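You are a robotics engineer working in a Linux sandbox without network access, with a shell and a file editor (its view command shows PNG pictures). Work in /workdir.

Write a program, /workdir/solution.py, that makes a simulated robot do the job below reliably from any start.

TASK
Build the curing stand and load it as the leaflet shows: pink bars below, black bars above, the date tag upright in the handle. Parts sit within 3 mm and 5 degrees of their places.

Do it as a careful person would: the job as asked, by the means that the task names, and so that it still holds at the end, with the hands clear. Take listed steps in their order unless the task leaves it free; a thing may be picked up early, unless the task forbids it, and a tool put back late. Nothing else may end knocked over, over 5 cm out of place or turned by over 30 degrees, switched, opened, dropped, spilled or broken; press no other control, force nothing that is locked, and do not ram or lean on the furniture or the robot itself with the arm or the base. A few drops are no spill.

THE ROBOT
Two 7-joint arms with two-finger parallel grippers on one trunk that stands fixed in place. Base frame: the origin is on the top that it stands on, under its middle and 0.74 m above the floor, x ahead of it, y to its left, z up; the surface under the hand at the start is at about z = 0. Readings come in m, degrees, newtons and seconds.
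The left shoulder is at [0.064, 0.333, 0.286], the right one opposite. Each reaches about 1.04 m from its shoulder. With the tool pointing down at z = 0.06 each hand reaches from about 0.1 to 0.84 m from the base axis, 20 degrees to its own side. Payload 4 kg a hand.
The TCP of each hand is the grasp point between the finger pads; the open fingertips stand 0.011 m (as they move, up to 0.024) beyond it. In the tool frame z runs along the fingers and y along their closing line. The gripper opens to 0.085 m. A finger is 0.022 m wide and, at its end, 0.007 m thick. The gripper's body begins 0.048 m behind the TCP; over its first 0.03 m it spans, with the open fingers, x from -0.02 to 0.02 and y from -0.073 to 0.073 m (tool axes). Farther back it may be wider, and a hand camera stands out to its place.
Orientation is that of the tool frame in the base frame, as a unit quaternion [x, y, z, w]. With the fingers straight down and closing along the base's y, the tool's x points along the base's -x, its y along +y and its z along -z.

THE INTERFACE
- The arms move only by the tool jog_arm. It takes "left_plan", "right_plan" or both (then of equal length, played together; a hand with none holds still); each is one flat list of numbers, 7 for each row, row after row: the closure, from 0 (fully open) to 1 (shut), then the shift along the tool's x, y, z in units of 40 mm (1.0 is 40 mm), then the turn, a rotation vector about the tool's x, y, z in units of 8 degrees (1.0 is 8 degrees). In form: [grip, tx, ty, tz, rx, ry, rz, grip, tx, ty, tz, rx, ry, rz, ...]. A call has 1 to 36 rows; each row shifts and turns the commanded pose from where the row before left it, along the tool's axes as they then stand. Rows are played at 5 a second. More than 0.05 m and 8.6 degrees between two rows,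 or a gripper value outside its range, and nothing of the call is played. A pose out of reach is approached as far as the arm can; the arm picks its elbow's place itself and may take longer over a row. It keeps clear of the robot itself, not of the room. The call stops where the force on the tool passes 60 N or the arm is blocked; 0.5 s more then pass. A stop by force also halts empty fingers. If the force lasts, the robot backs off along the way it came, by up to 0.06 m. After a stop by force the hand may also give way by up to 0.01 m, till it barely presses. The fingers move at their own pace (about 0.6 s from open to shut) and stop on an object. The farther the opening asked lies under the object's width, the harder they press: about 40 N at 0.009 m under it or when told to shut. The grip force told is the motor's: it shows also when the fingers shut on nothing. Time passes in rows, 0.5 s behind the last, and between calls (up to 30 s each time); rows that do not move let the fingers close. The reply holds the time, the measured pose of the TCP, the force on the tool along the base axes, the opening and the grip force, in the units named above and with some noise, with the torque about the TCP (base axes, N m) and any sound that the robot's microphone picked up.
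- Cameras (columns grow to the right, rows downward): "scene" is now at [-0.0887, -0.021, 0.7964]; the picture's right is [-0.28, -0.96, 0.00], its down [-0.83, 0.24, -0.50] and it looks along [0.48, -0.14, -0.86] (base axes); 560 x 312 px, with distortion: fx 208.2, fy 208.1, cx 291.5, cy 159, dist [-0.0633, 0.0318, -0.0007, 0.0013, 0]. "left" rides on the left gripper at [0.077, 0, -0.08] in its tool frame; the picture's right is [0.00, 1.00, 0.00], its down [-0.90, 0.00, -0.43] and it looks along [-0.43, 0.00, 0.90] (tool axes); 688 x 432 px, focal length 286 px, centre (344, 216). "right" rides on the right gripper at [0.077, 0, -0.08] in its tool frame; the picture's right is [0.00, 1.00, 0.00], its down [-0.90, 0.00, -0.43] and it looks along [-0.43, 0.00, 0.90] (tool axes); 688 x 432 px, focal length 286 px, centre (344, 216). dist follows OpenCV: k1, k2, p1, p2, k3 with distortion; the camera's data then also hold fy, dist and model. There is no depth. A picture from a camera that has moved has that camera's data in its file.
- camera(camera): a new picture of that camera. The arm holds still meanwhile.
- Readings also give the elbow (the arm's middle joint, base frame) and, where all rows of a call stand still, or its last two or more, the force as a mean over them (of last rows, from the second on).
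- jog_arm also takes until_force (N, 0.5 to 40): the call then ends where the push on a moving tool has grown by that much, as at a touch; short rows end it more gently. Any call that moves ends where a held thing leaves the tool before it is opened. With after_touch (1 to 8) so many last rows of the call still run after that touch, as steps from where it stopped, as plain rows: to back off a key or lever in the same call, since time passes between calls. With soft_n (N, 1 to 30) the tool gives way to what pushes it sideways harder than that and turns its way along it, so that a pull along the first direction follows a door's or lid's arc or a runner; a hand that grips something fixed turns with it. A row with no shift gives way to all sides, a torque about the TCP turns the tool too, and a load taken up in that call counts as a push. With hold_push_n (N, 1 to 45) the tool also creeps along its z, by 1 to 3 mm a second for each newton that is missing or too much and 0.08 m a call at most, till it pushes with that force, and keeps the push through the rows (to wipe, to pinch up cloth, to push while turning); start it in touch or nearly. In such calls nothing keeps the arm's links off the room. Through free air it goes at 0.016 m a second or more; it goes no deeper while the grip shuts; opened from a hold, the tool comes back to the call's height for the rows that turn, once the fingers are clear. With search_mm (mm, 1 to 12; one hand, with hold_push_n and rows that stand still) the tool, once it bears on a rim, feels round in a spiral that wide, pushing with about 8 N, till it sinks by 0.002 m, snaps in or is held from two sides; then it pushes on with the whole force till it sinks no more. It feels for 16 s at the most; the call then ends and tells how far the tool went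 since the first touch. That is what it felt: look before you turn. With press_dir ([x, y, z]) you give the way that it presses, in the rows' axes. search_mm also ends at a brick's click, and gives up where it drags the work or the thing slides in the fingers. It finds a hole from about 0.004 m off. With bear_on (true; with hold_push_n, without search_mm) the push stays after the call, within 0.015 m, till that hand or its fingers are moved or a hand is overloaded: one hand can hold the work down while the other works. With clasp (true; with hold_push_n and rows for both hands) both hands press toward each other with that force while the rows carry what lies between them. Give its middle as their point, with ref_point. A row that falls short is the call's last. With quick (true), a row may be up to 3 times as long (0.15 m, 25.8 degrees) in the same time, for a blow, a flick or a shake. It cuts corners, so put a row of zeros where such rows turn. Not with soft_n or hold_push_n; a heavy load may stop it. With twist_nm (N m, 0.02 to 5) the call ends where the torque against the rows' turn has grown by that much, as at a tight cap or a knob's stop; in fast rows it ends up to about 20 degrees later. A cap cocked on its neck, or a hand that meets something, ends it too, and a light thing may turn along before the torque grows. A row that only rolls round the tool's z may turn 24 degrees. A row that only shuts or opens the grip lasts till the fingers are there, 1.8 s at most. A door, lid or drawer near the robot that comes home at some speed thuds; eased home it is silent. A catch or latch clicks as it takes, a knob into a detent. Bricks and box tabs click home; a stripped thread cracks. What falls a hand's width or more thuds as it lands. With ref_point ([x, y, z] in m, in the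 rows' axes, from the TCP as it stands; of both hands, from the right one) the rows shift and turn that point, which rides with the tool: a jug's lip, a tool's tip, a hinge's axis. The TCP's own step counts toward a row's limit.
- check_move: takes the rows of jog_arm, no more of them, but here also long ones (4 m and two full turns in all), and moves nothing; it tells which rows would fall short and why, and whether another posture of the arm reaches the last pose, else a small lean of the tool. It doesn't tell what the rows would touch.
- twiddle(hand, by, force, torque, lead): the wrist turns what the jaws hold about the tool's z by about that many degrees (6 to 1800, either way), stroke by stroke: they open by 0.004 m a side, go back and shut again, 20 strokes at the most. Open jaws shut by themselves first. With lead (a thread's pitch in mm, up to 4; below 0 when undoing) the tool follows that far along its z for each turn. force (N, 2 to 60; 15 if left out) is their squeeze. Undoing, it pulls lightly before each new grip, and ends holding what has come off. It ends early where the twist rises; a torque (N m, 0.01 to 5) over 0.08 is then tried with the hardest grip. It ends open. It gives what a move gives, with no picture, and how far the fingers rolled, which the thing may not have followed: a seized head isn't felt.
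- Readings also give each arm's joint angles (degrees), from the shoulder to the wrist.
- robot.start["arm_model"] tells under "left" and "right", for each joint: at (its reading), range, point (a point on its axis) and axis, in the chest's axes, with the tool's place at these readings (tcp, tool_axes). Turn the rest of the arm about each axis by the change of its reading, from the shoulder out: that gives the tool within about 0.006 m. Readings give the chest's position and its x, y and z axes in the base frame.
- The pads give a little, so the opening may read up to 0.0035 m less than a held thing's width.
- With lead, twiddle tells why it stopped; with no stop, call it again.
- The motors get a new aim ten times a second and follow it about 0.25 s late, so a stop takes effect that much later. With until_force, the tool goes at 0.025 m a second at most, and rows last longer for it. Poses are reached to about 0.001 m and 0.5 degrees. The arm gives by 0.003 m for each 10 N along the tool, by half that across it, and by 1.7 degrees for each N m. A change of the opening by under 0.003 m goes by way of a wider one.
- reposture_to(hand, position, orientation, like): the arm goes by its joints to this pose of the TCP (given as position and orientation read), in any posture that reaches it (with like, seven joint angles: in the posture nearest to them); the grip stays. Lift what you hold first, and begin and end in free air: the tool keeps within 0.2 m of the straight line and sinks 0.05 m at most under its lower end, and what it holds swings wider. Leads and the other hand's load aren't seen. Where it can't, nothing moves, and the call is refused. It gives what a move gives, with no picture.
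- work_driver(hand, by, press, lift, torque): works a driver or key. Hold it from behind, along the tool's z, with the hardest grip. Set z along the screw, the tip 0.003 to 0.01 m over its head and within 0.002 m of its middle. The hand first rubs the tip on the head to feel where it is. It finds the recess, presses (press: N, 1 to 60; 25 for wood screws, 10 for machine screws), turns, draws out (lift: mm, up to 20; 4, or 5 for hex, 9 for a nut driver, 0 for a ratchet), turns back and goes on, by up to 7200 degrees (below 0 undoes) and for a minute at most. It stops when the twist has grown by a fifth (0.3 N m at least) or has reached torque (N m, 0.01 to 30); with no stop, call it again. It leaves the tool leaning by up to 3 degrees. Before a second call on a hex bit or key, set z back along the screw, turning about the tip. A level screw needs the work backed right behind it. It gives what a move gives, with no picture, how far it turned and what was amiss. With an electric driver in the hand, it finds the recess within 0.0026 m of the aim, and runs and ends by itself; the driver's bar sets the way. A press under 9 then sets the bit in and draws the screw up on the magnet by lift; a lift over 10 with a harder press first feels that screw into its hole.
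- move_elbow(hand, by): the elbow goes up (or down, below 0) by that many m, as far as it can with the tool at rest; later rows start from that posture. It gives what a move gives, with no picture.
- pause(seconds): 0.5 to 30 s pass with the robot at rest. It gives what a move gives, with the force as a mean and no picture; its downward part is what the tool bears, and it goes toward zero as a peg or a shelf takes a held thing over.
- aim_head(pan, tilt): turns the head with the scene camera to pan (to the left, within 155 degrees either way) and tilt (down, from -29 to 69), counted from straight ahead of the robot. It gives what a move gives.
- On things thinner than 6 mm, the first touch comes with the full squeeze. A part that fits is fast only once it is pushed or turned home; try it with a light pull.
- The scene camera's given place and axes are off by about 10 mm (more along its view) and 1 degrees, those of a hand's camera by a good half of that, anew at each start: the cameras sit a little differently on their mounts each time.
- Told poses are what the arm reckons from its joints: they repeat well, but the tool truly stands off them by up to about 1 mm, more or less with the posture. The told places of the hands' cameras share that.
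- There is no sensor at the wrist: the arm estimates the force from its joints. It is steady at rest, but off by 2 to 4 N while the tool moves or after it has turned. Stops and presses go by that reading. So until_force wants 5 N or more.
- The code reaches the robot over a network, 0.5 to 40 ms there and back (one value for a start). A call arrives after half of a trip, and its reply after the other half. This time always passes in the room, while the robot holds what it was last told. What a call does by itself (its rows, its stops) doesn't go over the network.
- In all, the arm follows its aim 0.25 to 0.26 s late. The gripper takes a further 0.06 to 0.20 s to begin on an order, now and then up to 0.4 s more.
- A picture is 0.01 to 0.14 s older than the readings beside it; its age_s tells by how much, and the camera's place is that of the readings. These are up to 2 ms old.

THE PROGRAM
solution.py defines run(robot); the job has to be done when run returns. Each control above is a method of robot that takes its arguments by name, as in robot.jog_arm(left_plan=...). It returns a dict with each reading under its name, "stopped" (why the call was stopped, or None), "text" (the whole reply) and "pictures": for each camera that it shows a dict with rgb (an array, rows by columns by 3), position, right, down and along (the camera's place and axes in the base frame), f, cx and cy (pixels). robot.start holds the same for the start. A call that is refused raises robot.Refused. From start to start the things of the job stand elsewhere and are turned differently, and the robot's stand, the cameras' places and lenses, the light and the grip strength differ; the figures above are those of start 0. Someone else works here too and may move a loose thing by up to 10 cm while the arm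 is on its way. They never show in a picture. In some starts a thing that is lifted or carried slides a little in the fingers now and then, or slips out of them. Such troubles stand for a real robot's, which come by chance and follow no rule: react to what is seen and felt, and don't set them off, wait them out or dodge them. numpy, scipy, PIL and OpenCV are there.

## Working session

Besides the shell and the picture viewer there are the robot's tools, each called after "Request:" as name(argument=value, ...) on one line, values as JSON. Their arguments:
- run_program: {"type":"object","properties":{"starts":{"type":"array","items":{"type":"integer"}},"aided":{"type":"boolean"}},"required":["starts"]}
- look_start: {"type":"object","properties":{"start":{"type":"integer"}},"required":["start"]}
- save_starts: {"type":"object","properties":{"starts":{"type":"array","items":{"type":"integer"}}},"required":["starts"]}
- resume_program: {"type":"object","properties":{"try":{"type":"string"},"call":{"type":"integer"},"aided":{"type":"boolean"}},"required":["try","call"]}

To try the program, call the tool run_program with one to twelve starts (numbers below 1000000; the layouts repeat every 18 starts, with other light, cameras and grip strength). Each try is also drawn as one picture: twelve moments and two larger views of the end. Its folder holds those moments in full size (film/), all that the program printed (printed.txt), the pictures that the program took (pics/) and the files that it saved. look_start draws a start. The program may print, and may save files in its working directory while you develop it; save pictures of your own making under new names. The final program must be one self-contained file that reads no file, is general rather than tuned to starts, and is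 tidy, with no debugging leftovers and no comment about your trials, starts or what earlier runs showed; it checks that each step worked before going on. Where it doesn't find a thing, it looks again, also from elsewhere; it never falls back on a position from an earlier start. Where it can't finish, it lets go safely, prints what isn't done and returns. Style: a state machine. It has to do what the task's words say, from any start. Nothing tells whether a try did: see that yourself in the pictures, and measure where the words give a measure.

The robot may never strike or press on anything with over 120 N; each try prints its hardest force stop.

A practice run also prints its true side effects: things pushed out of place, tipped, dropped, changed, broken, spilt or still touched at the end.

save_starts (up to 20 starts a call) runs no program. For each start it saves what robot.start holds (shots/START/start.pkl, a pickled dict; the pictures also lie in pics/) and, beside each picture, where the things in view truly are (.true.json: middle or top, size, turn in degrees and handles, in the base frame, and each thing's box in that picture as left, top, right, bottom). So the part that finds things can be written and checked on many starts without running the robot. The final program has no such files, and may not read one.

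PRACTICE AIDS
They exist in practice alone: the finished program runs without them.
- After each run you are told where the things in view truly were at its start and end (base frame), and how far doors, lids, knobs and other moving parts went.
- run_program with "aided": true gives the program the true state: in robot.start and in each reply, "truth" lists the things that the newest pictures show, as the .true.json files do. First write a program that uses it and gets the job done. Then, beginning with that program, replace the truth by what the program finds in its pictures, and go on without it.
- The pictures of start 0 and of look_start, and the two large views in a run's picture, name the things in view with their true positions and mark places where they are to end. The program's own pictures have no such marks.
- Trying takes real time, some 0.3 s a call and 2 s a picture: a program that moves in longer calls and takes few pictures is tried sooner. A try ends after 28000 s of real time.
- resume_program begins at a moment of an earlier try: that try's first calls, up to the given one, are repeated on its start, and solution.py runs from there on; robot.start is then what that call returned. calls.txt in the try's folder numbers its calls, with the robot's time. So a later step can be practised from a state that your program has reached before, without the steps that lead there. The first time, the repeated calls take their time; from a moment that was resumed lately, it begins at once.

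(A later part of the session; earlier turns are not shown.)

```bash
cd /workdir && sed -n 86,290p src/05_parts.py
```

```text
        ((BAR_HALF[:2], 2 * BAR_HALF[2] - WAVE_HEIGHT / 2, standing), lying_flat(BAR_HALF)),
        grasps(2 * BAR_HALF[1], 0, (0.028, 0.0345), (0, 15, 30, 45, 60, 90, 120, 135, 180),
               offsets=np.arange(-4, 5) * 0.006, backs=(0, 0.008))
        + grasps(2 * BAR_HALF[0], np.pi / 2, (0.010, 0.025), (0, 15, 30, 180), cost=1.0, backs=(0, 0.004))
        + [grasp for middle in (0.012, 0.0, 0.022, -0.012, 0.031, -0.022, -0.031) for grasp in grasps(
            2 * BAR_HALF[0], np.pi / 2, (0.010, 0), (45, 60, 75, 90, 105, 120, 135),
            cost=1.0 + 20 * abs(middle - 0.012), backs=(0.002,), middle=middle)],
        lookalikes=QUARTER_TURNS)


POST_HALF = POST_BODY / 2 + PEG_LENGTH
BARS = PINK_BAR, BLACK_BAR = bar_shape("pink"), bar_shape("black")
POST = Shape(
    "post", "wood", post_outline,
    np.array([slab((0, 0), (POST_RADIUS,) * 2, -POST_BODY / 2, POST_BODY / 2),
              slab((0, 0), (PEG_RADIUS,) * 2, -POST_HALF, POST_HALF)]),
    (((POST_BODY / 2, POST_RADIUS), POST_RADIUS, [shift(z=POST_RADIUS) @ turn(y=np.pi / 2)]),),
    grasps(2 * POST_RADIUS, 0, (0, 0), (0, 10, 20, 30, 40), middle=0.042)
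    + tip_grasps(2 * POST_RADIUS, 0, (45, 60, 75, 90), (0.025, 0.040, 0.005, -0.020, -0.040), (0.007, 0.0045), 2.3),
    steepest=91 * DEG, push=14.0,
    symmetries=tuple(turn(x=end) @ turn(z=k * np.pi / 6) for end in (0, np.pi) for k in range(12)))
TAG = Shape(
    "date tag", "pale", fixed(tag_outline()), np.array([box(-TAG_HALF, TAG_HALF)]), (lying_flat(TAG_HALF),),
    grasps(2 * TAG_HALF[0], np.pi / 2, (0.011, 0.011), (0, 15, 30, 45, 60), middle=0.0125, backs=(0, 0.004))
    + grasps(2 * TAG_HALF[0], np.pi / 2, (0.011, 0.011), (135, 150, 180), middle=-0.0125, cost=1.0)
    + tip_grasps(2 * TAG_HALF[0], np.pi / 2, (45, 60, 75, 90, 105, 120, 135), (0.014, 0.0), (0.004, 0.0008), 1.6)
    + [replace(grasp, tool=quarter @ grasp.tool, lean=np.pi / 2) for quarter in QUARTER_TURNS[1::2]
       for grasp in grasps(2 * TAG_HALF[2], np.pi / 2, (0.011, 0.011), (0, 30, 45), middle=0.015, cost=1.0)],
    steepest=46 * DEG, lookalikes=QUARTER_TURNS, tint=0.0)
LOWER_DECK = Shape(
    "lower deck", "wood", fixed(deck_outline(False)), np.array([slab((0, 0), DECK_HALF, -LOWER_THICK, 0)]),
    bright_top=True)
UPPER_DECK = Shape(
    "upper deck", "pale", fixed(deck_outline(True)),
    np.array([slab((0, 0), DECK_HALF, -UPPER_THICK, 0), slab((0, 0), HANDLE_HALF, 0, HANDLE_TOP)]),
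    ((DECK_HALF, UPPER_THICK, [shift(z=UPPER_THICK)]),),
    grasps(2 * HANDLE_HALF[1], 0, (0.02, 0.0), (0, 15, 30), middle=0.032), push=14.0, bright_top=True)
LEAFLET = Shape(
    "leaflet", "pale", fixed(leaflet_outline()),
    np.array([box((0, -LEAFLET_HALF_WIDTH, 0), (0.2, LEAFLET_HALF_WIDTH, LEAFLET_TOP))
              + np.outer(np.arange(8) % 2, (LEAFLET_LEAN, 0, 0))]))


def fixture_solids(site, leaflet):
    """Board, cradle, racks, leaflet and wall, and the robot's own columns."""
    solids = [slab(BOARD_MIDDLE, BOARD_HALF, 0, BOARD_TOP), slab((0, 0), DECK_HALF, 0, LOWER_TOP),
              slab(TAG_RACK, TAG_RACK_HALF, 0, TAG_RACK_TOP), box((TABLE_X[1], -1, 0), (TABLE_X[1] + 0.3, 1, 1))]
    solids += [slab((0, 0), half, 0, CRADLE_TOP) for half in CRADLE_HALVES]
    solids += [slab(rack, POST_RACK_HALF, 0, RACK_TOP) for rack in POST_RACKS]
    return carry(site, np.array(solids)) + carry(leaflet, LEAFLET.solids) + [slab(*column) for column in ROBOT_COLUMNS]


def calibrate(views, site):
    """The camera's mount and the site frame that make all views of the lower deck agree."""
    guess, spread = site @ shift(z=LOWER_TOP), (0.012, 0.012, 0.004, 0.015, 0.015, 0.03)
    scales = (1, 0.6, 0.35, 0.2, 0.1)
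    guess = best_of(fit(LOWER_DECK, guess @ shift(*offset), spread, views[:1], scales=scales)
                    for offset in product((-0.02, 0, 0.02), repeat=2)).pose
    marks = deck_outline(False)[::5, 0]
    sightings = []
    for view in views:
        found = fit(LOWER_DECK, guess, spread, [view], scales=scales)
        if found.support > 0.65 and found.count > 110:
            pixels = view.project(place(found.pose, marks))
            seen = view.read(view.free, pixels) > 0
            sightings.append((view, marks[seen], pixels[seen]))
    if len(sightings) < 3:
        raise Setback("the lower deck does not show well enough")

    def unpack(x):
        return CAMERA_MOUNT @ nudge(np.eye(4), x[:6]), shift(x[6], x[7]) @ turn(z=x[8])

    def misses(x):
        mount, frame = unpack(x)
        return np.concatenate([100 * x[:6], *[
            (view.project(place(view.pose @ inv(view.tool @ mount) @ frame @ shift(z=LOWER_TOP), points)) - pixels).ravel()
            for view, points, pixels in sightings]])

    result = least_squares(misses, np.r_[np.zeros(6), guess[:2, 3], heading(guess)], x_scale=0.01, loss="soft_l1")
    if np.median(np.abs(result.fun)) > 1.0:
        raise Setback("the views of the lower deck do not agree")
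    return unpack(result.x)


def propose(shape, views, ground, low, high):
    """Likely poses of a part between two corners, best first: level outlines of its size and colour."""
    cell = 0.002
    xs, ys = np.arange(low[0], high[0], cell), np.arange(low[1], high[1], cell)
    floor = np.c_[grid(xs, ys), ground.height(grid(xs, ys), 0.01)].reshape(len(xs), -1, 3)
    proposals = []
    for half, height, poses in shape.rests:
        edges = sum(view.edge_plan(floor + height * UP) for view in views)
        edges = cv2.GaussianBlur(edges, (0, 0), 1.2)[::2, ::2]
        cosine, sine = np.moveaxis(edges[..., :2] / (edges[..., 2:] + 0.15), -1, 0)
        colours = sum(view.colour_plan(floor[::2, ::2] + min(height, 0.025) * UP, shape.colour) for view in views)
        colour = colours[..., 0] / (colours[..., 1] + 0.15)
        reach = int(norm(half) / cell / 2) + 2
        offsets = 2 * cell * np.arange(-reach, reach + 1)
        yaws = np.arange(0, np.pi / (2 if half[0] == half[1] else 1), 0.005 / max(half))
        scores = []
        for yaw in yaws:
            local = (grid(offsets, offsets) @ turn(z=yaw)[:2, :2]).reshape(len(offsets), -1, 2)
            within = np.abs(local) < half
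            inside = within.all(-1) / within.all(-1).sum()
            aligned = np.cos(2 * yaw) * cosine + np.sin(2 * yaw) * sine
            outline = 1.0
            for axis, side in product((0, 1), (1, -1)):
                line = np.exp(-0.5 * ((local[..., axis] - side * half[axis]) / 0.0025) ** 2) * within[..., 1 - axis]
                response = cv2.filter2D(aligned, -1, (1 - 2 * axis) * line / line.sum())
                outline *= (np.maximum(response, 0) + 0.02) ** (0.5 * half[1 - axis] / sum(half))
            waves = np.maximum(cv2.filter2D(aligned, -1, inside), 0) if height > BAR_HALF[2] else 0
            scores.append((outline + 0.7 * waves) * cv2.filter2D(colour, -1, inside))
        best, turns = np.max(scores, 0), np.argmax(scores, 0)
        best *= floor[::2, ::2, 2] < 0.16
        for row, column in zip(*np.nonzero((best == cv2.dilate(best, np.ones((7, 7)))) & (best > 0.02))):
            base = shift(*floor[2 * row, 2 * column]) @ turn(z=yaws[turns[row, column]])
            proposals.append((best[row, column], [base @ pose for pose in poses]))
    return sorted(proposals, key=lambda proposal: -proposal[0])


DIRECTIONS = 8
BOX_EDGES = np.array([(corner, corner + bit) for bit in (4, 2, 1) for corner in range(8) if not corner & bit])


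def direction_of(lines):
    """Which of the directions each line between two pixels comes nearest to."""
    along = lines[..., 1, :] - lines[..., 0, :]
    return np.round(np.arctan2(along[..., 1], along[..., 0]) * DIRECTIONS / np.pi).astype(np.intp) % DIRECTIONS


class Clues:
    """Signs of a lost part in one view: its colour, and the edges that no known solid accounts for."""

    def __init__(self, shape, view, solids):
        self.view, self.solids, self.corners, self.near = view, solids, shape.solids[0], None
        self.colour = 1 - shape.tint + np.float32(shape.tint / 255) * view.colours[shape.colour]
        (xx, yy, xy), self.edges = slope_products(np.log(view.smoothed() + 20)), []
        for angle in np.arange(DIRECTIONS) * 2 * np.pi / DIRECTIONS:
            aligned = 1.6 * ((xx - yy) * np.cos(angle) - 2 * xy * np.sin(angle)) - 0.6 * (xx + yy)
            self.edges.append((255 * view.free * np.maximum(aligned, 0) / (xx + yy + 0.03 ** 2)).astype(np.uint8))
        for line in view.project(np.array(solids))[:, BOX_EDGES].reshape(-1, 2, 2):
            for direction in (direction_of(line) + np.arange(-1, 2)) % DIRECTIONS:
                cv2.line(self.edges[direction], *np.round(line).astype(int).tolist(), 0, 5)

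    def sees(self, points):
        seen = self.view.read(self.view.free, self.view.project(points)) > 0
        seen[seen] = ~hidden(self.view.pose[:3, 3], points[seen], self.solids)
        return seen

    def density(self, points):
        crowd = cv2.GaussianBlur(np.max(self.edges, 0) * self.colour, (0, 0), 12)
        return self.view.read(crowd, self.view.project(points))

    def widen(self, reach):
        """Let each edge count over some pixels around it; where edges crowd, they count less."""
        near = [cv2.GaussianBlur(cv2.dilate(edges, np.ones((reach, reach))), (0, 0), reach / 2) for edges in self.edges]
        self.near = np.array([cv2.subtract(level, cv2.blur(level, (41, 41)) // 2) for level in near])

    def judge(self, poses):
        """For each pose of the part: how well its silhouette and colour show, and how much of it is in view."""
        view, middle = self.view, self.corners.mean(0)
        eye = np.einsum("nij,ni->nj", poses[:, :3, :3], view.pose[:3, 3] - poses[:, :3, 3]) - middle
        outward = self.corners[BOX_EDGES].mean(1) - middle
        on_rim = (eye[:, None] * outward > outward ** 2 + 1e-12).sum(-1) == 1
        pixels = view.project(place(poses, self.corners)).astype(np.float32)
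        lines, shares = pixels[:, BOX_EDGES], np.float32([[0.12], [0.37], [0.63], [0.88]])
        rows, columns = view.indices(view.free, lines[:, :, :1] * (1 - shares) + lines[:, :, 1:] * shares)
        weights = np.sqrt(norm(lines[:, :, 1] - lines[:, :, 0], axis=-1)) * on_rim
        weights = view.free[rows, columns] * (weights / (4 * weights.sum(1, keepdims=True) + 1e-9))[..., None]
        edges = (weights * self.near[direction_of(lines)[..., None], rows, columns]).sum((1, 2))
        colour = view.read(self.colour, 0.55 * pixels + 0.45 * pixels.mean(1, keepdims=True)).mean(1)
        trust = np.minimum(0.35 / norm(eye, axis=1), 1) ** 2
        return trust * edges * colour, trust * weights.sum((1, 2))


def scatter(shape, clues, ground, low, high, random, count=80000):
    """Random poses of a part that touch the ground, most of them where the clues crowd."""
    spots = grid(span(low[0], high[0], 0.006), span(low[1], high[1], 0.006))
    spots = np.c_[spots, np.minimum(ground.height(spots), 0.24) + 0.015]
    seen = np.array([clue.sees(spots) for clue in clues])
    odds = ((seen * np.sqrt([clue.density(spots) for clue in clues])).sum(0) / (seen.sum(0) + 0.7)) ** 5 + 1e-9
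    tilts = random.uniform(-np.pi / 4, np.pi / 4, (count, 2)) * (random.random((count, 2)) < (0.6, 0.25))
    faces = np.array([np.roll(np.eye(3), k, 0) for k in range(1 if shape is UPPER_DECK else 3)])
    poses = np.tile(np.eye(4), (count, 1, 1))
    poses[:, :3, :3] = (Rotation.from_euler("ZXY", np.c_[random.uniform(0, 2 * np.pi, count), tilts]).as_matrix()
                        @ faces[random.integers(len(faces), size=count)])
    poses[:, :3, 3] = spots[random.choice(len(spots), count, p=odds / odds.sum())]
    for batch in np.array_split(poses, 20):
        points = place(batch, skin(shape.solids[0], 0.04))
        batch[:, 2, 3] += (ground.height(points) - points[..., 2]).max(1)
    return poses


def tumbled(shape, views, solids, low, high):
    """Likely poses of a part that may lie or lean anyhow, best first: random ones, bred to fit the clues."""
    random, clues = np.random.default_rng(len(views)), [Clues(shape, view, solids) for view in views]
    broods = scatter(shape, clues, Relief(solids), low, high, random)[:, None]
    size = norm(np.ptp(shape.solids[0], axis=0)) / 3
    for reach, kept, young, step in ((7, 1500, 12, 0.005), (7, 500, 24, 0.004), (7, 200, 40, 0.003),
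                                     (5, 80, 60, 0.002), (3, 40, 80, 0.001), (3, 12, 1, 0.0)):
        sums = np.zeros((2, *broods.shape[:2]))
        for clue in clues:
            clue.widen(reach)
            seen = np.nonzero(clue.sees(broods[:, 0, :3, 3]))[0]
            for batch in np.array_split(seen, len(seen) * broods.shape[1] // 4000 + 1):
```

```bash
cd /workdir && cat src/06_arm.py
```

```text
# ------------------------------------------------------------------------------- the arms

PARKING = 60 * DEG
# Room to leave under a hand that travels, and on top of that for a part that may slide in the fingers.
HEADROOM, SLIDE_ROOM = 0.016, 0.030
# How far a route may be pulled toward the shoulder, and whether midway (1) or nearer to its end.
DETOURS = (*product((0.0, 0.06, -0.06, 0.12, -0.12, 0.2), [1]), *product((0.06, 0.12, 0.2), [2.2]))


class Relief:
    """A height map of everything that a hand has to stay out of."""

    CELL, LOW, SHAPE = 0.002, np.array([-0.3, -1.0]), (650, 1000)
    MARGINS = (0.002, 0.004, 0.006, 0.010, 0.016)

    def __init__(self, solids, headroom=HEADROOM):
        self.headroom, self.grown = headroom, {0: np.zeros(self.SHAPE, np.float32)}
        for corners in solids:
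            self.add(corners)

    def add(self, corners):
        """Raise the map to the top of a box, which may be tilted or sheared."""
        cells = np.round((corners[:, :2] - self.LOW) / self.CELL).astype(np.int32)
        low, high = np.clip([cells.min(0), cells.max(0) + 1], 0, np.subtract(self.SHAPE, 1)).astype(np.int32)
        window = self.grown[0][low[0]:high[0] + 1, low[1]:high[1] + 1]
        top = cv2.fillConvexPoly(np.zeros_like(window), cv2.convexHull((cells - low)[:, ::-1].copy()), float(corners[:, 2].max()))
        for normal in unit(inv(corners[(4, 2, 1), :] - corners[0]).T):
            if 0.1 < abs(normal[2]) < 0.999:
                normal, (x, y) = normal * np.sign(normal[2]), np.ogrid[low[0]:high[0] + 1, low[1]:high[1] + 1]
                reach = (corners @ normal).max() + 0.0005 - self.LOW @ normal[:2]
                top = np.minimum(top, (reach - self.CELL * (normal[0] * x + normal[1] * y)) / normal[2])
        window[:] = np.maximum(window, top)

    def height(self, points, margin=0.0):
        """The greatest height within `margin` of each point."""
        cells = round(margin / self.CELL)
        if cells not in self.grown:
            squares, cross = int(0.42 * cells + 0.2), cv2.getStructuringElement(cv2.MORPH_CROSS, (3, 3))
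            self.grown[cells] = cv2.dilate(cv2.dilate(self.grown[0], np.ones((2 * squares + 1,) * 2)), cross,
                                           iterations=cells - squares)
        return View.read(self.grown[cells], ((points[..., :2] - self.LOW) / self.CELL)[..., ::-1])

    def distance(self, points, level):
        """How far each point is from the nearest thing that stands higher than `level`."""
        cells = cv2.distanceTransform((self.grown[0] < level).astype(np.uint8), cv2.DIST_L2, 5)
        return self.CELL * View.read(cells, ((points[..., :2] - self.LOW) / self.CELL)[..., ::-1])

    def clear(self, points, margin, above=0.001):
        return (points[..., 2] - self.height(points, margin)).min(-1) >= above

    def rise(self, points, margin):
        """How far each set of points has to go up to travel safely."""
        return np.maximum((self.height(points, margin) - points[..., 2]).max(-1) + self.headroom, 0.0)

    def room(self, points):
        """The widest of the margins that each set of points keeps."""
        room, keeps = np.zeros(len(points)), np.ones(len(points), bool)
        for margin in self.MARGINS:
            keeps[keeps] = self.clear(points[keeps], margin)
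            room[keeps] = margin
        return room


class Arm:
    """One arm with its gripper and camera."""

    def __init__(self, robot, side, readings):
        self.robot, self.side, self.readings = robot, side, readings
        self.outward = 1 if side == "left" else -1
        model = robot.start["arm_model"][side]
        base, shoulder, _, elbow, _, wrist, _ = np.array(model["point"]) + readings["chest position"]
        self.shoulder = np.r_[base[:2], shoulder[2]]
        tcp = np.add(model["tcp"], readings["chest position"])
        self.links = norm(elbow - shoulder), norm(wrist - elbow), norm(tcp - wrist)
        self.aim = self.tool()
        self.closure = 0.0
        self.mount, self.picture = CAMERA_MOUNT, None

    def sense(self, name):
        return np.array(self.readings[f"{self.side}_{name}"], float)

    def tool(self):
        return make_pose(Rotation.from_quat(self.sense("orientation")).as_matrix(), self.sense("position"))

    def width(self):
        return float(self.sense("grip_width"))

    def look(self):
        picture = self.picture = self.robot.camera(camera=self.side)["pictures"][self.side]
        tool = make_pose((camera_pose(picture) @ inv(CAMERA_MOUNT))[:3, :3], self.sense("position"))
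        return View(picture, tool @ self.mount, tool, self.width())

    # kinematics, with the elbow up

    def posture(self, tools):
        """Joint angles for tool poses, each counted about its link's forward axis."""
        upper, fore, hand = self.links
        wrist = tools[..., :3, 3] - hand * tools[..., :3, 2] - self.shoulder
        azimuth = np.arctan2(wrist[..., 1], wrist[..., 0])
        bend = np.arccos(np.clip(((wrist ** 2).sum(-1) - upper ** 2 - fore ** 2) / (2 * upper * fore), -1, 1))
        lean = (np.arctan2(norm(wrist[..., :2], axis=-1), wrist[..., 2])
                - np.arctan2(fore * np.sin(bend), upper + fore * np.cos(bend)))
        forearm = Rotation.from_euler("ZY", np.stack([azimuth, lean + bend], -1)).as_matrix()
        rest = np.swapaxes(forearm, -1, -2) @ tools[..., :3, :3] @ np.diag([-1.0, -1.0, 1.0])
        return np.stack([azimuth, lean, 0 * lean, bend, np.arctan2(rest[..., 1, 2], rest[..., 0, 2]),
                         np.arccos(np.clip(rest[..., 2, 2], -1, 1)),
                         np.arctan2(rest[..., 2, 1], -rest[..., 2, 0])], -1)

    def slack(self, tools):
        """How far the joints stay from where they get into trouble; below 0 is out of reach."""
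        azimuth, lean, _, bend, swing, pitch, roll = np.moveaxis(self.posture(tools), -1, 0) / DEG
        return DEG * np.min([125 - np.abs(azimuth), 95 - lean, bend - 18, 143.5 - bend, 125 - np.abs(swing),
                             pitch - 14, 114 - pitch, 150 - np.abs(roll)], 0)

    def stiffness(self, tools):
        """Above 0 where the upper arm stands so upright that the elbow may wander off sideways."""
        return np.maximum(1 - self.posture(tools)[..., 1] / (12 * DEG), 0)

    def leaned(self, tool):
        """A camera station, swung outward about the ground under it till the upper arm leans forward."""
        ground = shift(*tool[:2, 3])
        axis = np.cross(UP, unit((tool[:3, 3] - self.shoulder) * (1, 1, 0)))
        tools = np.array([ground @ turn(*angle * axis) @ inv(ground) @ tool for angle in span(0, 24 * DEG, 3 * DEG)])
        return tools[np.argmin(self.stiffness(tools) + 10 * (self.slack(tools) < 0))]

    def forearm_points(self, tools):
        """Points along the underside of the forearm."""
        azimuth, lean = np.moveaxis(self.posture(tools)[..., :2], -1, 0)
        elbow = self.shoulder + self.links[0] * np.stack(
            [np.sin(lean) * np.cos(azimuth), np.sin(lean) * np.sin(azimuth), np.cos(lean)], -1)
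        wrist = tools[..., :3, 3] - self.links[2] * tools[..., :3, 2]
        return wrist[..., None, :] + np.linspace(0, 1, 12)[:, None] * (elbow - wrist)[..., None, :] - 0.06 * UP

    def polar(self, tool):
        """A tool pose as azimuth, radius and height about the shoulder, tilt and roll."""
        x, y = tool[:2, 3] - self.shoulder[:2]
        azimuth = np.arctan2(y, x)
        local = turn(z=-azimuth) @ tool
        axis = np.cross(-UP, local[:3, 2])
        tilt = unit(axis) * np.arctan2(norm(axis), -local[2, 2])
        return np.array([azimuth, np.hypot(x, y), tool[2, 3], *tilt[:2], heading(turn(*-tilt) @ local)])

    def from_polar(self, azimuth, radius, height, tilt_x, tilt_y, roll):
        return (shift(*self.shoulder[:2]) @ turn(z=azimuth) @ shift(radius, 0, height)
                @ turn(tilt_x, tilt_y) @ turn(z=roll) @ TOOL_DOWN)

    def sweep(self, start, goal, pull, skew):
        """Close tool poses on an arc about the shoulder, pulled in most where `skew` puts its middle."""
        first, last, shares = self.polar(start), self.polar(goal), np.linspace(0, 1, 200)
        knots = first + shares[:, None] * (last - first)
        knots[:, 1] -= pull * np.sin(np.pi * shares ** skew) * min(1.0, 2 * abs(last[0] - first[0]))
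        steps = np.abs(np.diff(knots, axis=0))
        marks = np.r_[0, np.cumsum(np.maximum(np.hypot(steps[:, 0] * knots[1:, 1], steps[:, 1]) / 0.02,
                                              (steps[:, 0] + norm(steps[:, 3:], axis=1)) / (5 * DEG)) + 1e-9)]
        chosen = np.searchsorted(marks, np.linspace(0, marks[-1], int(marks[-1]) + 2))
        return np.array([self.from_polar(*knot) for knot in knots[chosen]])

    def routes(self, start, goal, relief, points, margin):
        """Ways from above the start to above the goal, low and round tall things: a cost and tool poses."""
        least_slack = min(self.slack(start), 0) - 2 * DEG
        for pull, skew in DETOURS:
            tools = self.sweep(start, goal, pull, skew)
            ramps = 0.02 * np.maximum(np.abs(np.subtract.outer(range(len(tools)), range(len(tools)))) - 1, 0)
            needs = (tools[:, 2, 3] + relief.rise(place(tools, points), margin) - ramps).max(1)
            heights = np.minimum(np.maximum.accumulate(needs), np.maximum.accumulate(needs[::-1])[::-1])
            for extra in (0.0, 0.05, 0.1):
                tools[:, 2, 3] = heights + extra
                if (heights.max() + extra < 0.5 and self.slack(tools).min() > least_slack
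                        and relief.clear(self.forearm_points(tools), 0.05).all()):
                    yield heights.mean() + extra + 0.3 * abs(pull) + 0.2 * self.stiffness(tools).mean(), tools
                    break

    # motion

    def rows(self, legs, stride=0.04):
        """Rows of jog_arm along lists of poses, none longer than `stride`, with a halt after each."""
        rows, previous = [], self.aim
        for leg in legs:
            knots = [previous, *leg]
            costs = [max(np.divide(gap(a, b), (stride, 8 * DEG))) + 1e-9 for a, b in zip(knots, knots[1:])]
            marks = np.r_[0, np.cumsum(costs)]
            for mark in np.linspace(0, marks[-1], int(marks[-1]) + 2)[1:] if marks[-1] > 1e-4 else ():
                k = min(np.searchsorted(marks, mark), len(costs)) - 1
                pose = nudge(knots[k], min((mark - marks[k]) / costs[k], 1.0) * step_between(knots[k], knots[k + 1]))
                step = step_between(np.eye(4), inv(previous) @ pose)
                rows.append([self.closure, *step[:3] / 0.04, *step[3:] / (8 * DEG)])
                previous = pose
            rows += self.still(1)
        return rows

    def jog(self, rows, **options):
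        """Play rows; returns why they were stopped, or None."""
        for first in range(0, len(rows), 36):
            batch = rows[first:first + 36]
            reply = self.robot.jog_arm(**{f"{self.side}_plan": [float(v) for v in np.ravel(batch)]}, **options)
            self.readings.update(reply)
            if reply["stopped"]:
                self.aim = self.tool()
                return reply["stopped"]
            for row in np.array(batch):
                self.aim = self.aim @ shift(*0.04 * row[1:4]) @ turn(*8 * DEG * row[4:])
        return None

    def still(self, count=2):
        return [[self.closure, 0, 0, 0, 0, 0, 0]] * count

    def follow(self, *legs, stride=0.04):
        """Move along lists of poses through free air and make sure of having arrived."""
        goal = legs[-1][-1]
        for _ in range(3):
            stopped = self.jog(self.rows(legs, stride) + self.still(1))
            if stopped:
                raise Setback(f"the {self.side} arm was stopped: {stopped}")
            distance, angle = gap(self.tool(), goal)
            if distance < 0.003 and angle < 1.2 * DEG:
                return
            self.aim, legs = self.tool(), [[goal]]
        raise Setback(f"the {self.side} arm fell short by {1000 * distance:.0f} mm, {angle / DEG:.0f} degrees")

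    def lower(self, goal, stride, force, halts=(), slant=UP):
        """Go down a slant to a goal until the tool is pushed back; returns why it stopped, or None.

        At the halts, heights over the goal, the tool's offset from its aim is read and made up for.
        The arm ignores steps under a millimetre, so that trim goes with the next step down.
        """
        offsets = [step_between(self.aim, self.tool())]
        for height in (*halts, 0.0):
            end = nudge(shift(z=height) @ goal, -np.mean(offsets[-3:], 0))
            first = shift(*slant / slant[2] * max(self.aim[2, 3] - 0.002 - end[2, 3], 0.0)) @ end
            stopped = self.jog(self.rows([[first, end]], stride), until_force=force)
            if stopped:
                return stopped
            offsets.append(step_between(self.aim, self.tool()))
        return None

    def rub(self, way, push):
        """Press down and slide along a level way, step by step, until the tool sinks or is held back."""
        start = self.tool()
        for share in span(0, 1, 0.015 / norm(way))[1:]:
            self.aim = self.tool()
            goal = shift(*share * way[:2], self.aim[2, 3] - start[2, 3]) @ start
            stopped = self.jog(self.rows([[goal]], 0.004), hold_push_n=push, press_dir=(-self.aim[2, :3]).tolist())
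            if stopped or start[2, 3] - self.tool()[2, 3] > 0.007 or norm(self.sense("wrist_force")[:2]) > 2.5 * push:
                break
        self.aim = self.tool()

    def set_opening(self, opening):
        self.closure = float(np.clip(1 - opening / FULL_OPENING, 0, 1))
        self.jog(self.still(3))

    def reposture(self, tool):
        """Go to a tool pose by the joints, and end with the elbow up."""
        like = self.posture(tool) / DEG * np.array([-1, 1, 1, 1, 1, 1, 1])
        like[::2] *= self.outward
        self.readings.update(self.robot.reposture_to(
            hand=self.side, position=tool[:3, 3].tolist(),
            orientation=Rotation.from_matrix(tool[:3, :3]).as_quat().tolist(), like=like.tolist()))
        self.aim = self.tool()

    def raise_elbow(self):
        """Undo the sideways drift of the elbow that comes with turning the hand."""
        _, lean, swivel = self.sense("joint angles")[:3]
        if abs(swivel) > 35 and lean > 12:
            self.readings.update(self.robot.move_elbow(hand=self.side, by=0.2))

    def tangled(self):
        """Whether the elbow has wandered so far that the arm no longer moves as planned."""
        _, lean, swivel = self.sense("joint angles")[:3]
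        return lean < 0 or abs(swivel) > 60

    def withdraw(self):
        """Draw the hand back, high over the table, to where the arm can change its posture."""
        raised = self.aim = self.tool()
        raised = shift(z=max(0.33 - raised[2, 3], 0.0)) @ raised
        nearer = shift(x=min(0.42 - raised[0, 3], 0.0)) @ raised
        self.jog(self.rows([[raised, nearer, make_pose(raised[:3, :3], (0.38, 0.36 * self.outward, 0.38))]]))
        if self.tool()[2, 3] < 0.3:
            raise Setback(f"the {self.side} hand does not come up")

    def home(self):
        return self.from_polar(PARKING * self.outward, 0.42, 0.33, 0, 0, 0)

    def partner_solids(self):
        """The space that the other arm takes up at home."""
        return carry(shift(self.shoulder[0], -self.shoulder[1]) @ turn(z=-PARKING * self.outward),
                     np.array([box((-0.06, -0.06, 0), (0.4, 0.06, 1.0)), box((0.33, -0.09, 0), (0.53, 0.09, 1.0))]))

    def airspace(self, world, carried=None):
        """What the hand travels above; a blanket covers parts that may have been moved."""
        slide = 0.0 if carried is None else SLIDE_ROOM
        blanket = box((TABLE_X[0], TABLE_Y[0], 0), (TABLE_X[1], TABLE_Y[1], (0.15 if world.lost() else 0.095) - slide))
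        return Relief([*world.solids([carried]), *self.partner_solids(), place(world.site, blanket)], HEADROOM + slide)
```

```bash
cd /workdir && cat src/07_plan.py
```

```text
# ------------------------------------------------------------------------------- planning

@dataclass(eq=False)
class Move:
    """One arm takes a part at `start` with a grasp and puts it into a seat."""
    cost: float
    part: Part
    arm: Arm
    grasp: Grasp
    start: np.ndarray
    seat: Seat = None


@dataclass(eq=False)
class Drag:
    """One arm sets its shut fingertips on a part or behind it, at the pose `tool`, and moves along `way`."""
    cost: float
    arm: Arm
    on_top: bool
    tool: np.ndarray
    way: np.ndarray


def press(yaw, lean, bearing):
    """The shut hand, leaning toward a bearing, with the low part of its fingertips on the origin."""
    tool = turn(z=bearing) @ turn(y=lean) @ turn(z=yaw - bearing) @ TOOL_DOWN
    tips = place(tool, grid((-0.011, 0.011), (-0.007, 0.007), [tip_reach(0)]))
    x, y, _ = np.average(tips, 0, np.exp(-tips[:, 2] / 0.004))
    return Grasp(shift(-x, -y, -tips[:, 2].min()) @ tool, 0.0, lean, 1.5 * lean)


PRESSES = [press(yaw, lean, bearing) for yaw in np.arange(12) * np.pi / 6 for lean in DEG * np.array([0, 12, 25, 42])
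           for bearing in np.arange(12 if lean else 1) * np.pi / 6]


def cheapest_first(moves):
    return sorted(filter(None, moves), key=lambda move: move.cost)


def tight_opening(grasp):
    return round(min(grasp.width + 0.008, FULL_OPENING), 4)


def way_out(tools):
    """The steepest direction in which open fingers can leave a part without brushing it."""
    closing = tools[..., :3, 1]
    return unit(UP - closing[..., 2:] * closing)


def awkwardness(arm, tools, grasp, relief, doubt=1.0):
    """For each tool pose, a cost for little room and strained joints; infinite if it won't do."""
    slack = np.minimum(arm.slack(tools), arm.slack(shift(z=0.08) @ tools))
    costs = np.where((slack > 0) & (tools[:, 2, 2] < 0.02), 1.5 * np.exp(-np.abs(slack) / (5 * DEG)), np.inf)
    fine = np.isfinite(costs)
    if fine.any():
        tools, opening = tools[fine], tight_opening(grasp)
        room = relief.room(hand_in_place(tools, opening))
        room *= relief.clear(place(tools, skin(finger_solids(grasp.width)[0], 0.02)), 0, 0.0005)
        room *= relief.clear(arm.forearm_points(tools), 0.05)
        costs[fine] += np.where(room > 0, doubt * np.interp(room, relief.MARGINS, (4, 1.4, 0.6, 0.2, 0)), np.inf)
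        costs[fine] += 7 * np.maximum(norm(tools[:, :2, 3] - arm.shoulder[:2], axis=1) - 0.52, 0)
        costs[fine] += 0.25 * arm.stiffness(shift(z=0.1) @ tools)
    return costs


class Planner:
    """Chooses arm, grasp and seat for one part, by way of a spot to regrasp it if need be."""

    def __init__(self, world, arms, part, failures, without=()):
        self.world, self.arms, self.part, self.shape, self.failures = world, arms, part, part.shape, failures
        self.solids = world.solids([part, *without])
        self.reliefs = {arm: Relief(self.solids + arm.partner_solids()) for arm in arms}
        self.airspaces = {arm: (arm.airspace(world), arm.airspace(world, part)) for arm in arms}

    def squared(self, pose):
        """The pose, but for a lying post rolled so that its y axis is level."""
        if self.shape is not POST or abs(pose[2, 2]) > 0.95:
            return pose
        level = unit(np.cross(UP, pose[:3, 2]))
        return make_pose(np.c_[np.cross(level, pose[:3, 2]), level, pose[:3, 2]], pose[:3, 3])

    def picks(self, pose):
        """The ways to take the part at a pose, one for each arm and grasp, cheapest first."""
        pose = self.squared(pose)
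        starts, moves = pose @ np.array(self.shape.symmetries), []
        burden = 40 * overlap(place(shift(z=0.02) @ pose, self.shape.points), self.solids)
        for arm, grasp in product(self.arms, self.shape.grasps):
            tools = starts @ grasp.tool
            tilts = np.abs(tools[:, 2, 1])
            costs = np.where(tilts < 0.8, awkwardness(arm, tools, grasp, self.reliefs[arm]) + 10 * tilts ** 2, np.inf)
            for _ in range(2 if tilts[costs.argmin()] > 0.1 else 0):
                tools[:, :3, 3] += 0.025 * way_out(tools)
                costs[np.isinf(awkwardness(arm, tools, grasp, self.reliefs[arm]))] = np.inf
            if np.isfinite(costs.min()):
                cost = costs.min() + burden + grasp.cost + 1.5 * self.failures[self.part, arm, grasp]
                moves.append(Move(cost, self.part, arm, grasp, starts[costs.argmin()]))
        return cheapest_first(moves)

    def deliveries(self, picks, seats):
        """The moves from the picks to the seats that the hand has room for, cheapest first."""
        goals, moves = np.reshape([seat.pose for seat in seats], (-1, 4, 4)), []
        risks = 4 * self.world.brink(goals[:, :3, 3])
        for pick in picks if seats else ():
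            costs = awkwardness(pick.arm, goals @ pick.grasp.tool, pick.grasp, self.reliefs[pick.arm],
                                0.15 if seats[0].depth else 1.0)
            moves += [replace(pick, cost=pick.cost + costs[k] + risks[k], seat=seats[k]) for k in np.nonzero(np.isfinite(costs))[0]]
        return cheapest_first(moves)

    def passable(self, move):
        """Whether the arm has a way to the part, and with the part to the seat."""
        arm, tool, (empty, laden) = move.arm, move.grasp.tool, self.airspaces[move.arm]
        load = full_hand(self.shape, move.grasp.width, inv(tool))
        return (any(arm.routes(move.start @ tool, move.seat.pose @ tool, laden, load, 0.004))
                and any(arm.routes(arm.aim, move.start @ tool, empty, empty_hand(), 0.004)))

    def first_passable(self, moves):
        return next(filter(self.passable, moves[:40]), None)

    def blindness(self, move):
        """The share of the part that other things hide from the camera just before it goes in."""
        raised = shift(z=move.seat.depth + 0.008) @ move.seat.pose
        eye = (raised @ move.grasp.tool @ CAMERA_MOUNT)[:3, 3]
        return hidden(eye, place(raised, self.shape.points[::5]), self.solids).mean()

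    def variants(self, seats):
        """The seats that nothing lies on, in every way round that keeps the part's top up."""
        relief = Relief(self.solids)
        return [Seat(seat.shape, seat.host, seat.offset @ symmetry, seat.depth) for seat in seats
                if relief.clear(place(shift(z=seat.depth + 0.003) @ seat.pose, self.shape.points), 0)
                for symmetry in self.shape.symmetries if symmetry[2, 2] > 0]

    def spots(self, rest):
        """Seats on open, even ground, for the part in one of its resting poses."""
        world, relief = self.world, Relief(self.solids)
        local = grid(span(-0.32, 0.08, 0.02), span(-0.52, 0.52, 0.02))
        off_edge = (np.abs(local - BOARD_MIDDLE) - BOARD_HALF).max(1)
        radius = norm(place(rest, self.shape.points)[:, :2], axis=1).max()
        points = place(world.site, np.c_[local, BOARD_TOP * (off_edge < 0)])
        room = relief.distance(points, BOARD_TOP + 0.002) - radius
        reach = np.min([np.abs(norm(points[:, :2] - arm.shoulder[:2], axis=1) - 0.42) for arm in self.arms], 0)
        usable = (np.abs(off_edge) > radius) & (room > 0.012) & (points[:, 0] > 0.13)
        merit = np.where(usable, np.minimum(room, 0.07) - 0.25 * reach - 0.05 * world.brink(points), -np.inf)
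        seats = []
        for _ in range(10):
            if np.isfinite(merit.max()):
                point = points[merit.argmax()]
                merit[norm(points - point, axis=1) < 0.09] = -np.inf
                seats += [Seat(self.shape, world.lower, inv(world.lower.pose) @ shift(*point) @ turn(z=yaw) @ rest, 0.0)
                          for yaw in np.arange(12) * np.pi / 6]
        return seats

    def plan(self, pose, seats, stages=0):
        """The first move on the way to one of the seats, with so many regrasps; or None."""
        picks = self.picks(pose)
        if stages == 0:
            moves = self.deliveries([pick for pick in picks if pick.grasp.lean < self.shape.steepest][:24], seats)
            return self.first_passable(cheapest_first(
                replace(move, cost=move.cost + 3 * self.blindness(move)) for move in moves[:60]))
        moves = cheapest_first(move for stations in self.stations(upright=stages == 1)
                               for move in self.deliveries(picks, stations))
        tried, plans = Counter(), []
        for move in moves:
            attitude = tuple(np.round(move.seat.pose[:3, :3], 1).ravel())
            if len(plans) < 4 and tried[attitude] < 2 and not tried[move.seat] and not tried[attitude, move.arm, move.grasp]:
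                tried[attitude, move.arm, move.grasp] += 1
                if self.passable(move):
                    tried.update([attitude, move.seat])
                    onward = next(filter(None, (self.plan(move.seat.pose, seats, more) for more in range(stages))), None)
                    plans += [replace(move, cost=move.cost + onward.cost)] if onward else []
        return cheapest_first(plans)[0] if plans else None

    def toward_seat(self, stages):
        return self.plan(self.part.pose, self.variants(self.world.next_seats()), stages)

    def aside(self, picks, poses, distance):
        """The cheapest move that sets the part down at a distance from some poses; or None."""
        for seats in self.stations(upright=True) + self.stations(upright=False):
            seats = [seat for seat in seats if all(gap(seat.pose, pose)[0] > distance for pose in poses)]
            move = self.first_passable(self.deliveries(picks, seats))
            if move:
                return move
        return None

    def stations(self, upright):
        """Groups of places where the part can be let go of and taken anew."""
        racks = self.variants([rack for rack in self.world.racks if rack.shape is self.shape])
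        first, last = self.shape.rests[0][2][0], self.shape.rests[-1][2][0]
        if upright:
            return [racks if self.shape in (POST, TAG) else self.spots(first)]
        return [self.spots(last), self.spots(last @ turn(z=np.pi))]

    def slides(self, pose):
        """For each level direction that leads the part to more open ground, a cost and the best way."""
        relief, core, slides = Relief(self.solids), place(pose, self.shape.core), []
        x, y = pose[:2, np.argmax(np.ptp(self.shape.solids[0], axis=0) * norm(pose[:2, :3], axis=0))]
        sunk = max((relief.height(core) - core[:, 2]).max(), 0.002) + 0.002

        def confinement(way):
            ground = relief.height(core + way)
            room = relief.distance(place(pose, self.shape.points) + way, ground.max() + 0.004).min()
            return 70 * max(0.035 - room, 0) + 60 * min(np.ptp(ground), 0.01) + 3 * self.world.peril(core + way).mean()

        present = confinement(np.zeros(3))
        for yaw in np.r_[heading(self.world.site) + np.arange(12) * np.pi / 6, np.arctan2(y, x) + np.arange(4) * np.pi / 2]:
            ways = span(0, 0.4, 0.01)[:, None] * turn(z=yaw)[:3, 0]
            ways = ways[np.minimum.accumulate(relief.clear(core + ways[:, None], 0, -sunk))][3::2]
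            costs = np.array([confinement(way) for way in ways])
            costs = np.where(costs < present - 0.5, costs + 6 * norm(ways, axis=1), np.inf)
            slides += [(costs.min(), ways[costs.argmin()])] if np.isfinite(costs).any() else []
        return slides

    def touches(self, pose):
        """Where the fingertips can bear to move the part: whether on top, a point, and the slides from there."""
        corners, slides = self.shape.solids[0], self.slides(pose)
        middle = place(pose, corners).mean(0)
        surface = place(pose, np.vstack([skin(solid, 0.003) for solid in self.shape.solids]))
        offsets = grid(*[(0, 0.3 * size, -0.3 * size) if size > 0.04 else (0,) for size in np.ptp(corners, axis=0)])
        for offset in offsets @ pose[:3, :3].T:
            x, y, _ = middle + offset
            top = surface[norm(surface[:, :2] - (x, y), axis=1) < 0.008, 2].max()
            yield True, (x, y, top), [(cost + 25 * offset @ unit(way), way) for cost, way in slides]
        for cost, way in slides:
            in_line = surface[np.abs((surface - middle) @ np.cross(unit(way), UP)) < 0.012]
            x, y, _ = middle + unit(way) * (((in_line - middle) @ unit(way)).min() - 0.02)
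            yield False, (x, y, min(in_line[:, 2].max() - 0.006, in_line[:, 2].min() + 0.018)), [(cost, way + 0.015 * unit(way))]

    def drag(self):
        """The cheapest way to shift the part out into the open, or as far toward it as a hand can; or None."""
        pose, drags = self.squared(self.part.pose), []
        poses, leans = np.array([hand.tool for hand in PRESSES]), np.array([hand.cost for hand in PRESSES])
        itself = Relief(carry(pose, self.shape.solids))
        for arm, (on_top, point, slides) in product(self.arms, self.touches(pose)):
            tools, relief = shift(*point) @ poses, self.reliefs[arm]
            firsts = (1.5 + 3 * leans if on_top else leans) + awkwardness(arm, tools, PRESSES[0], relief, 0.3)
            firsts[~itself.clear(place(tools, hand_points(0.0)), 0, -0.003)] = np.inf
            for cost, way in slides:
                going = np.argsort(firsts)[:min(np.isfinite(firsts).sum(), 50)]
                for share in span(0, 1, 0.015 / norm(way))[1:]:
                    going = going[np.isfinite(awkwardness(arm, shift(*share * way) @ tools[going], PRESSES[0], relief))]
                    if len(going) and share * norm(way) > 0.025:
                        drags.append(Drag(cost + firsts[going[0]] + 12 * (1 - share) * norm(way), arm, on_top, tools[going[0]], share * way))
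        return next((drag for drag in cheapest_first(drags)[:40]
                     if any(drag.arm.routes(drag.arm.aim, drag.tool, self.airspaces[drag.arm][0], empty_hand(), 0.004))), None)
```

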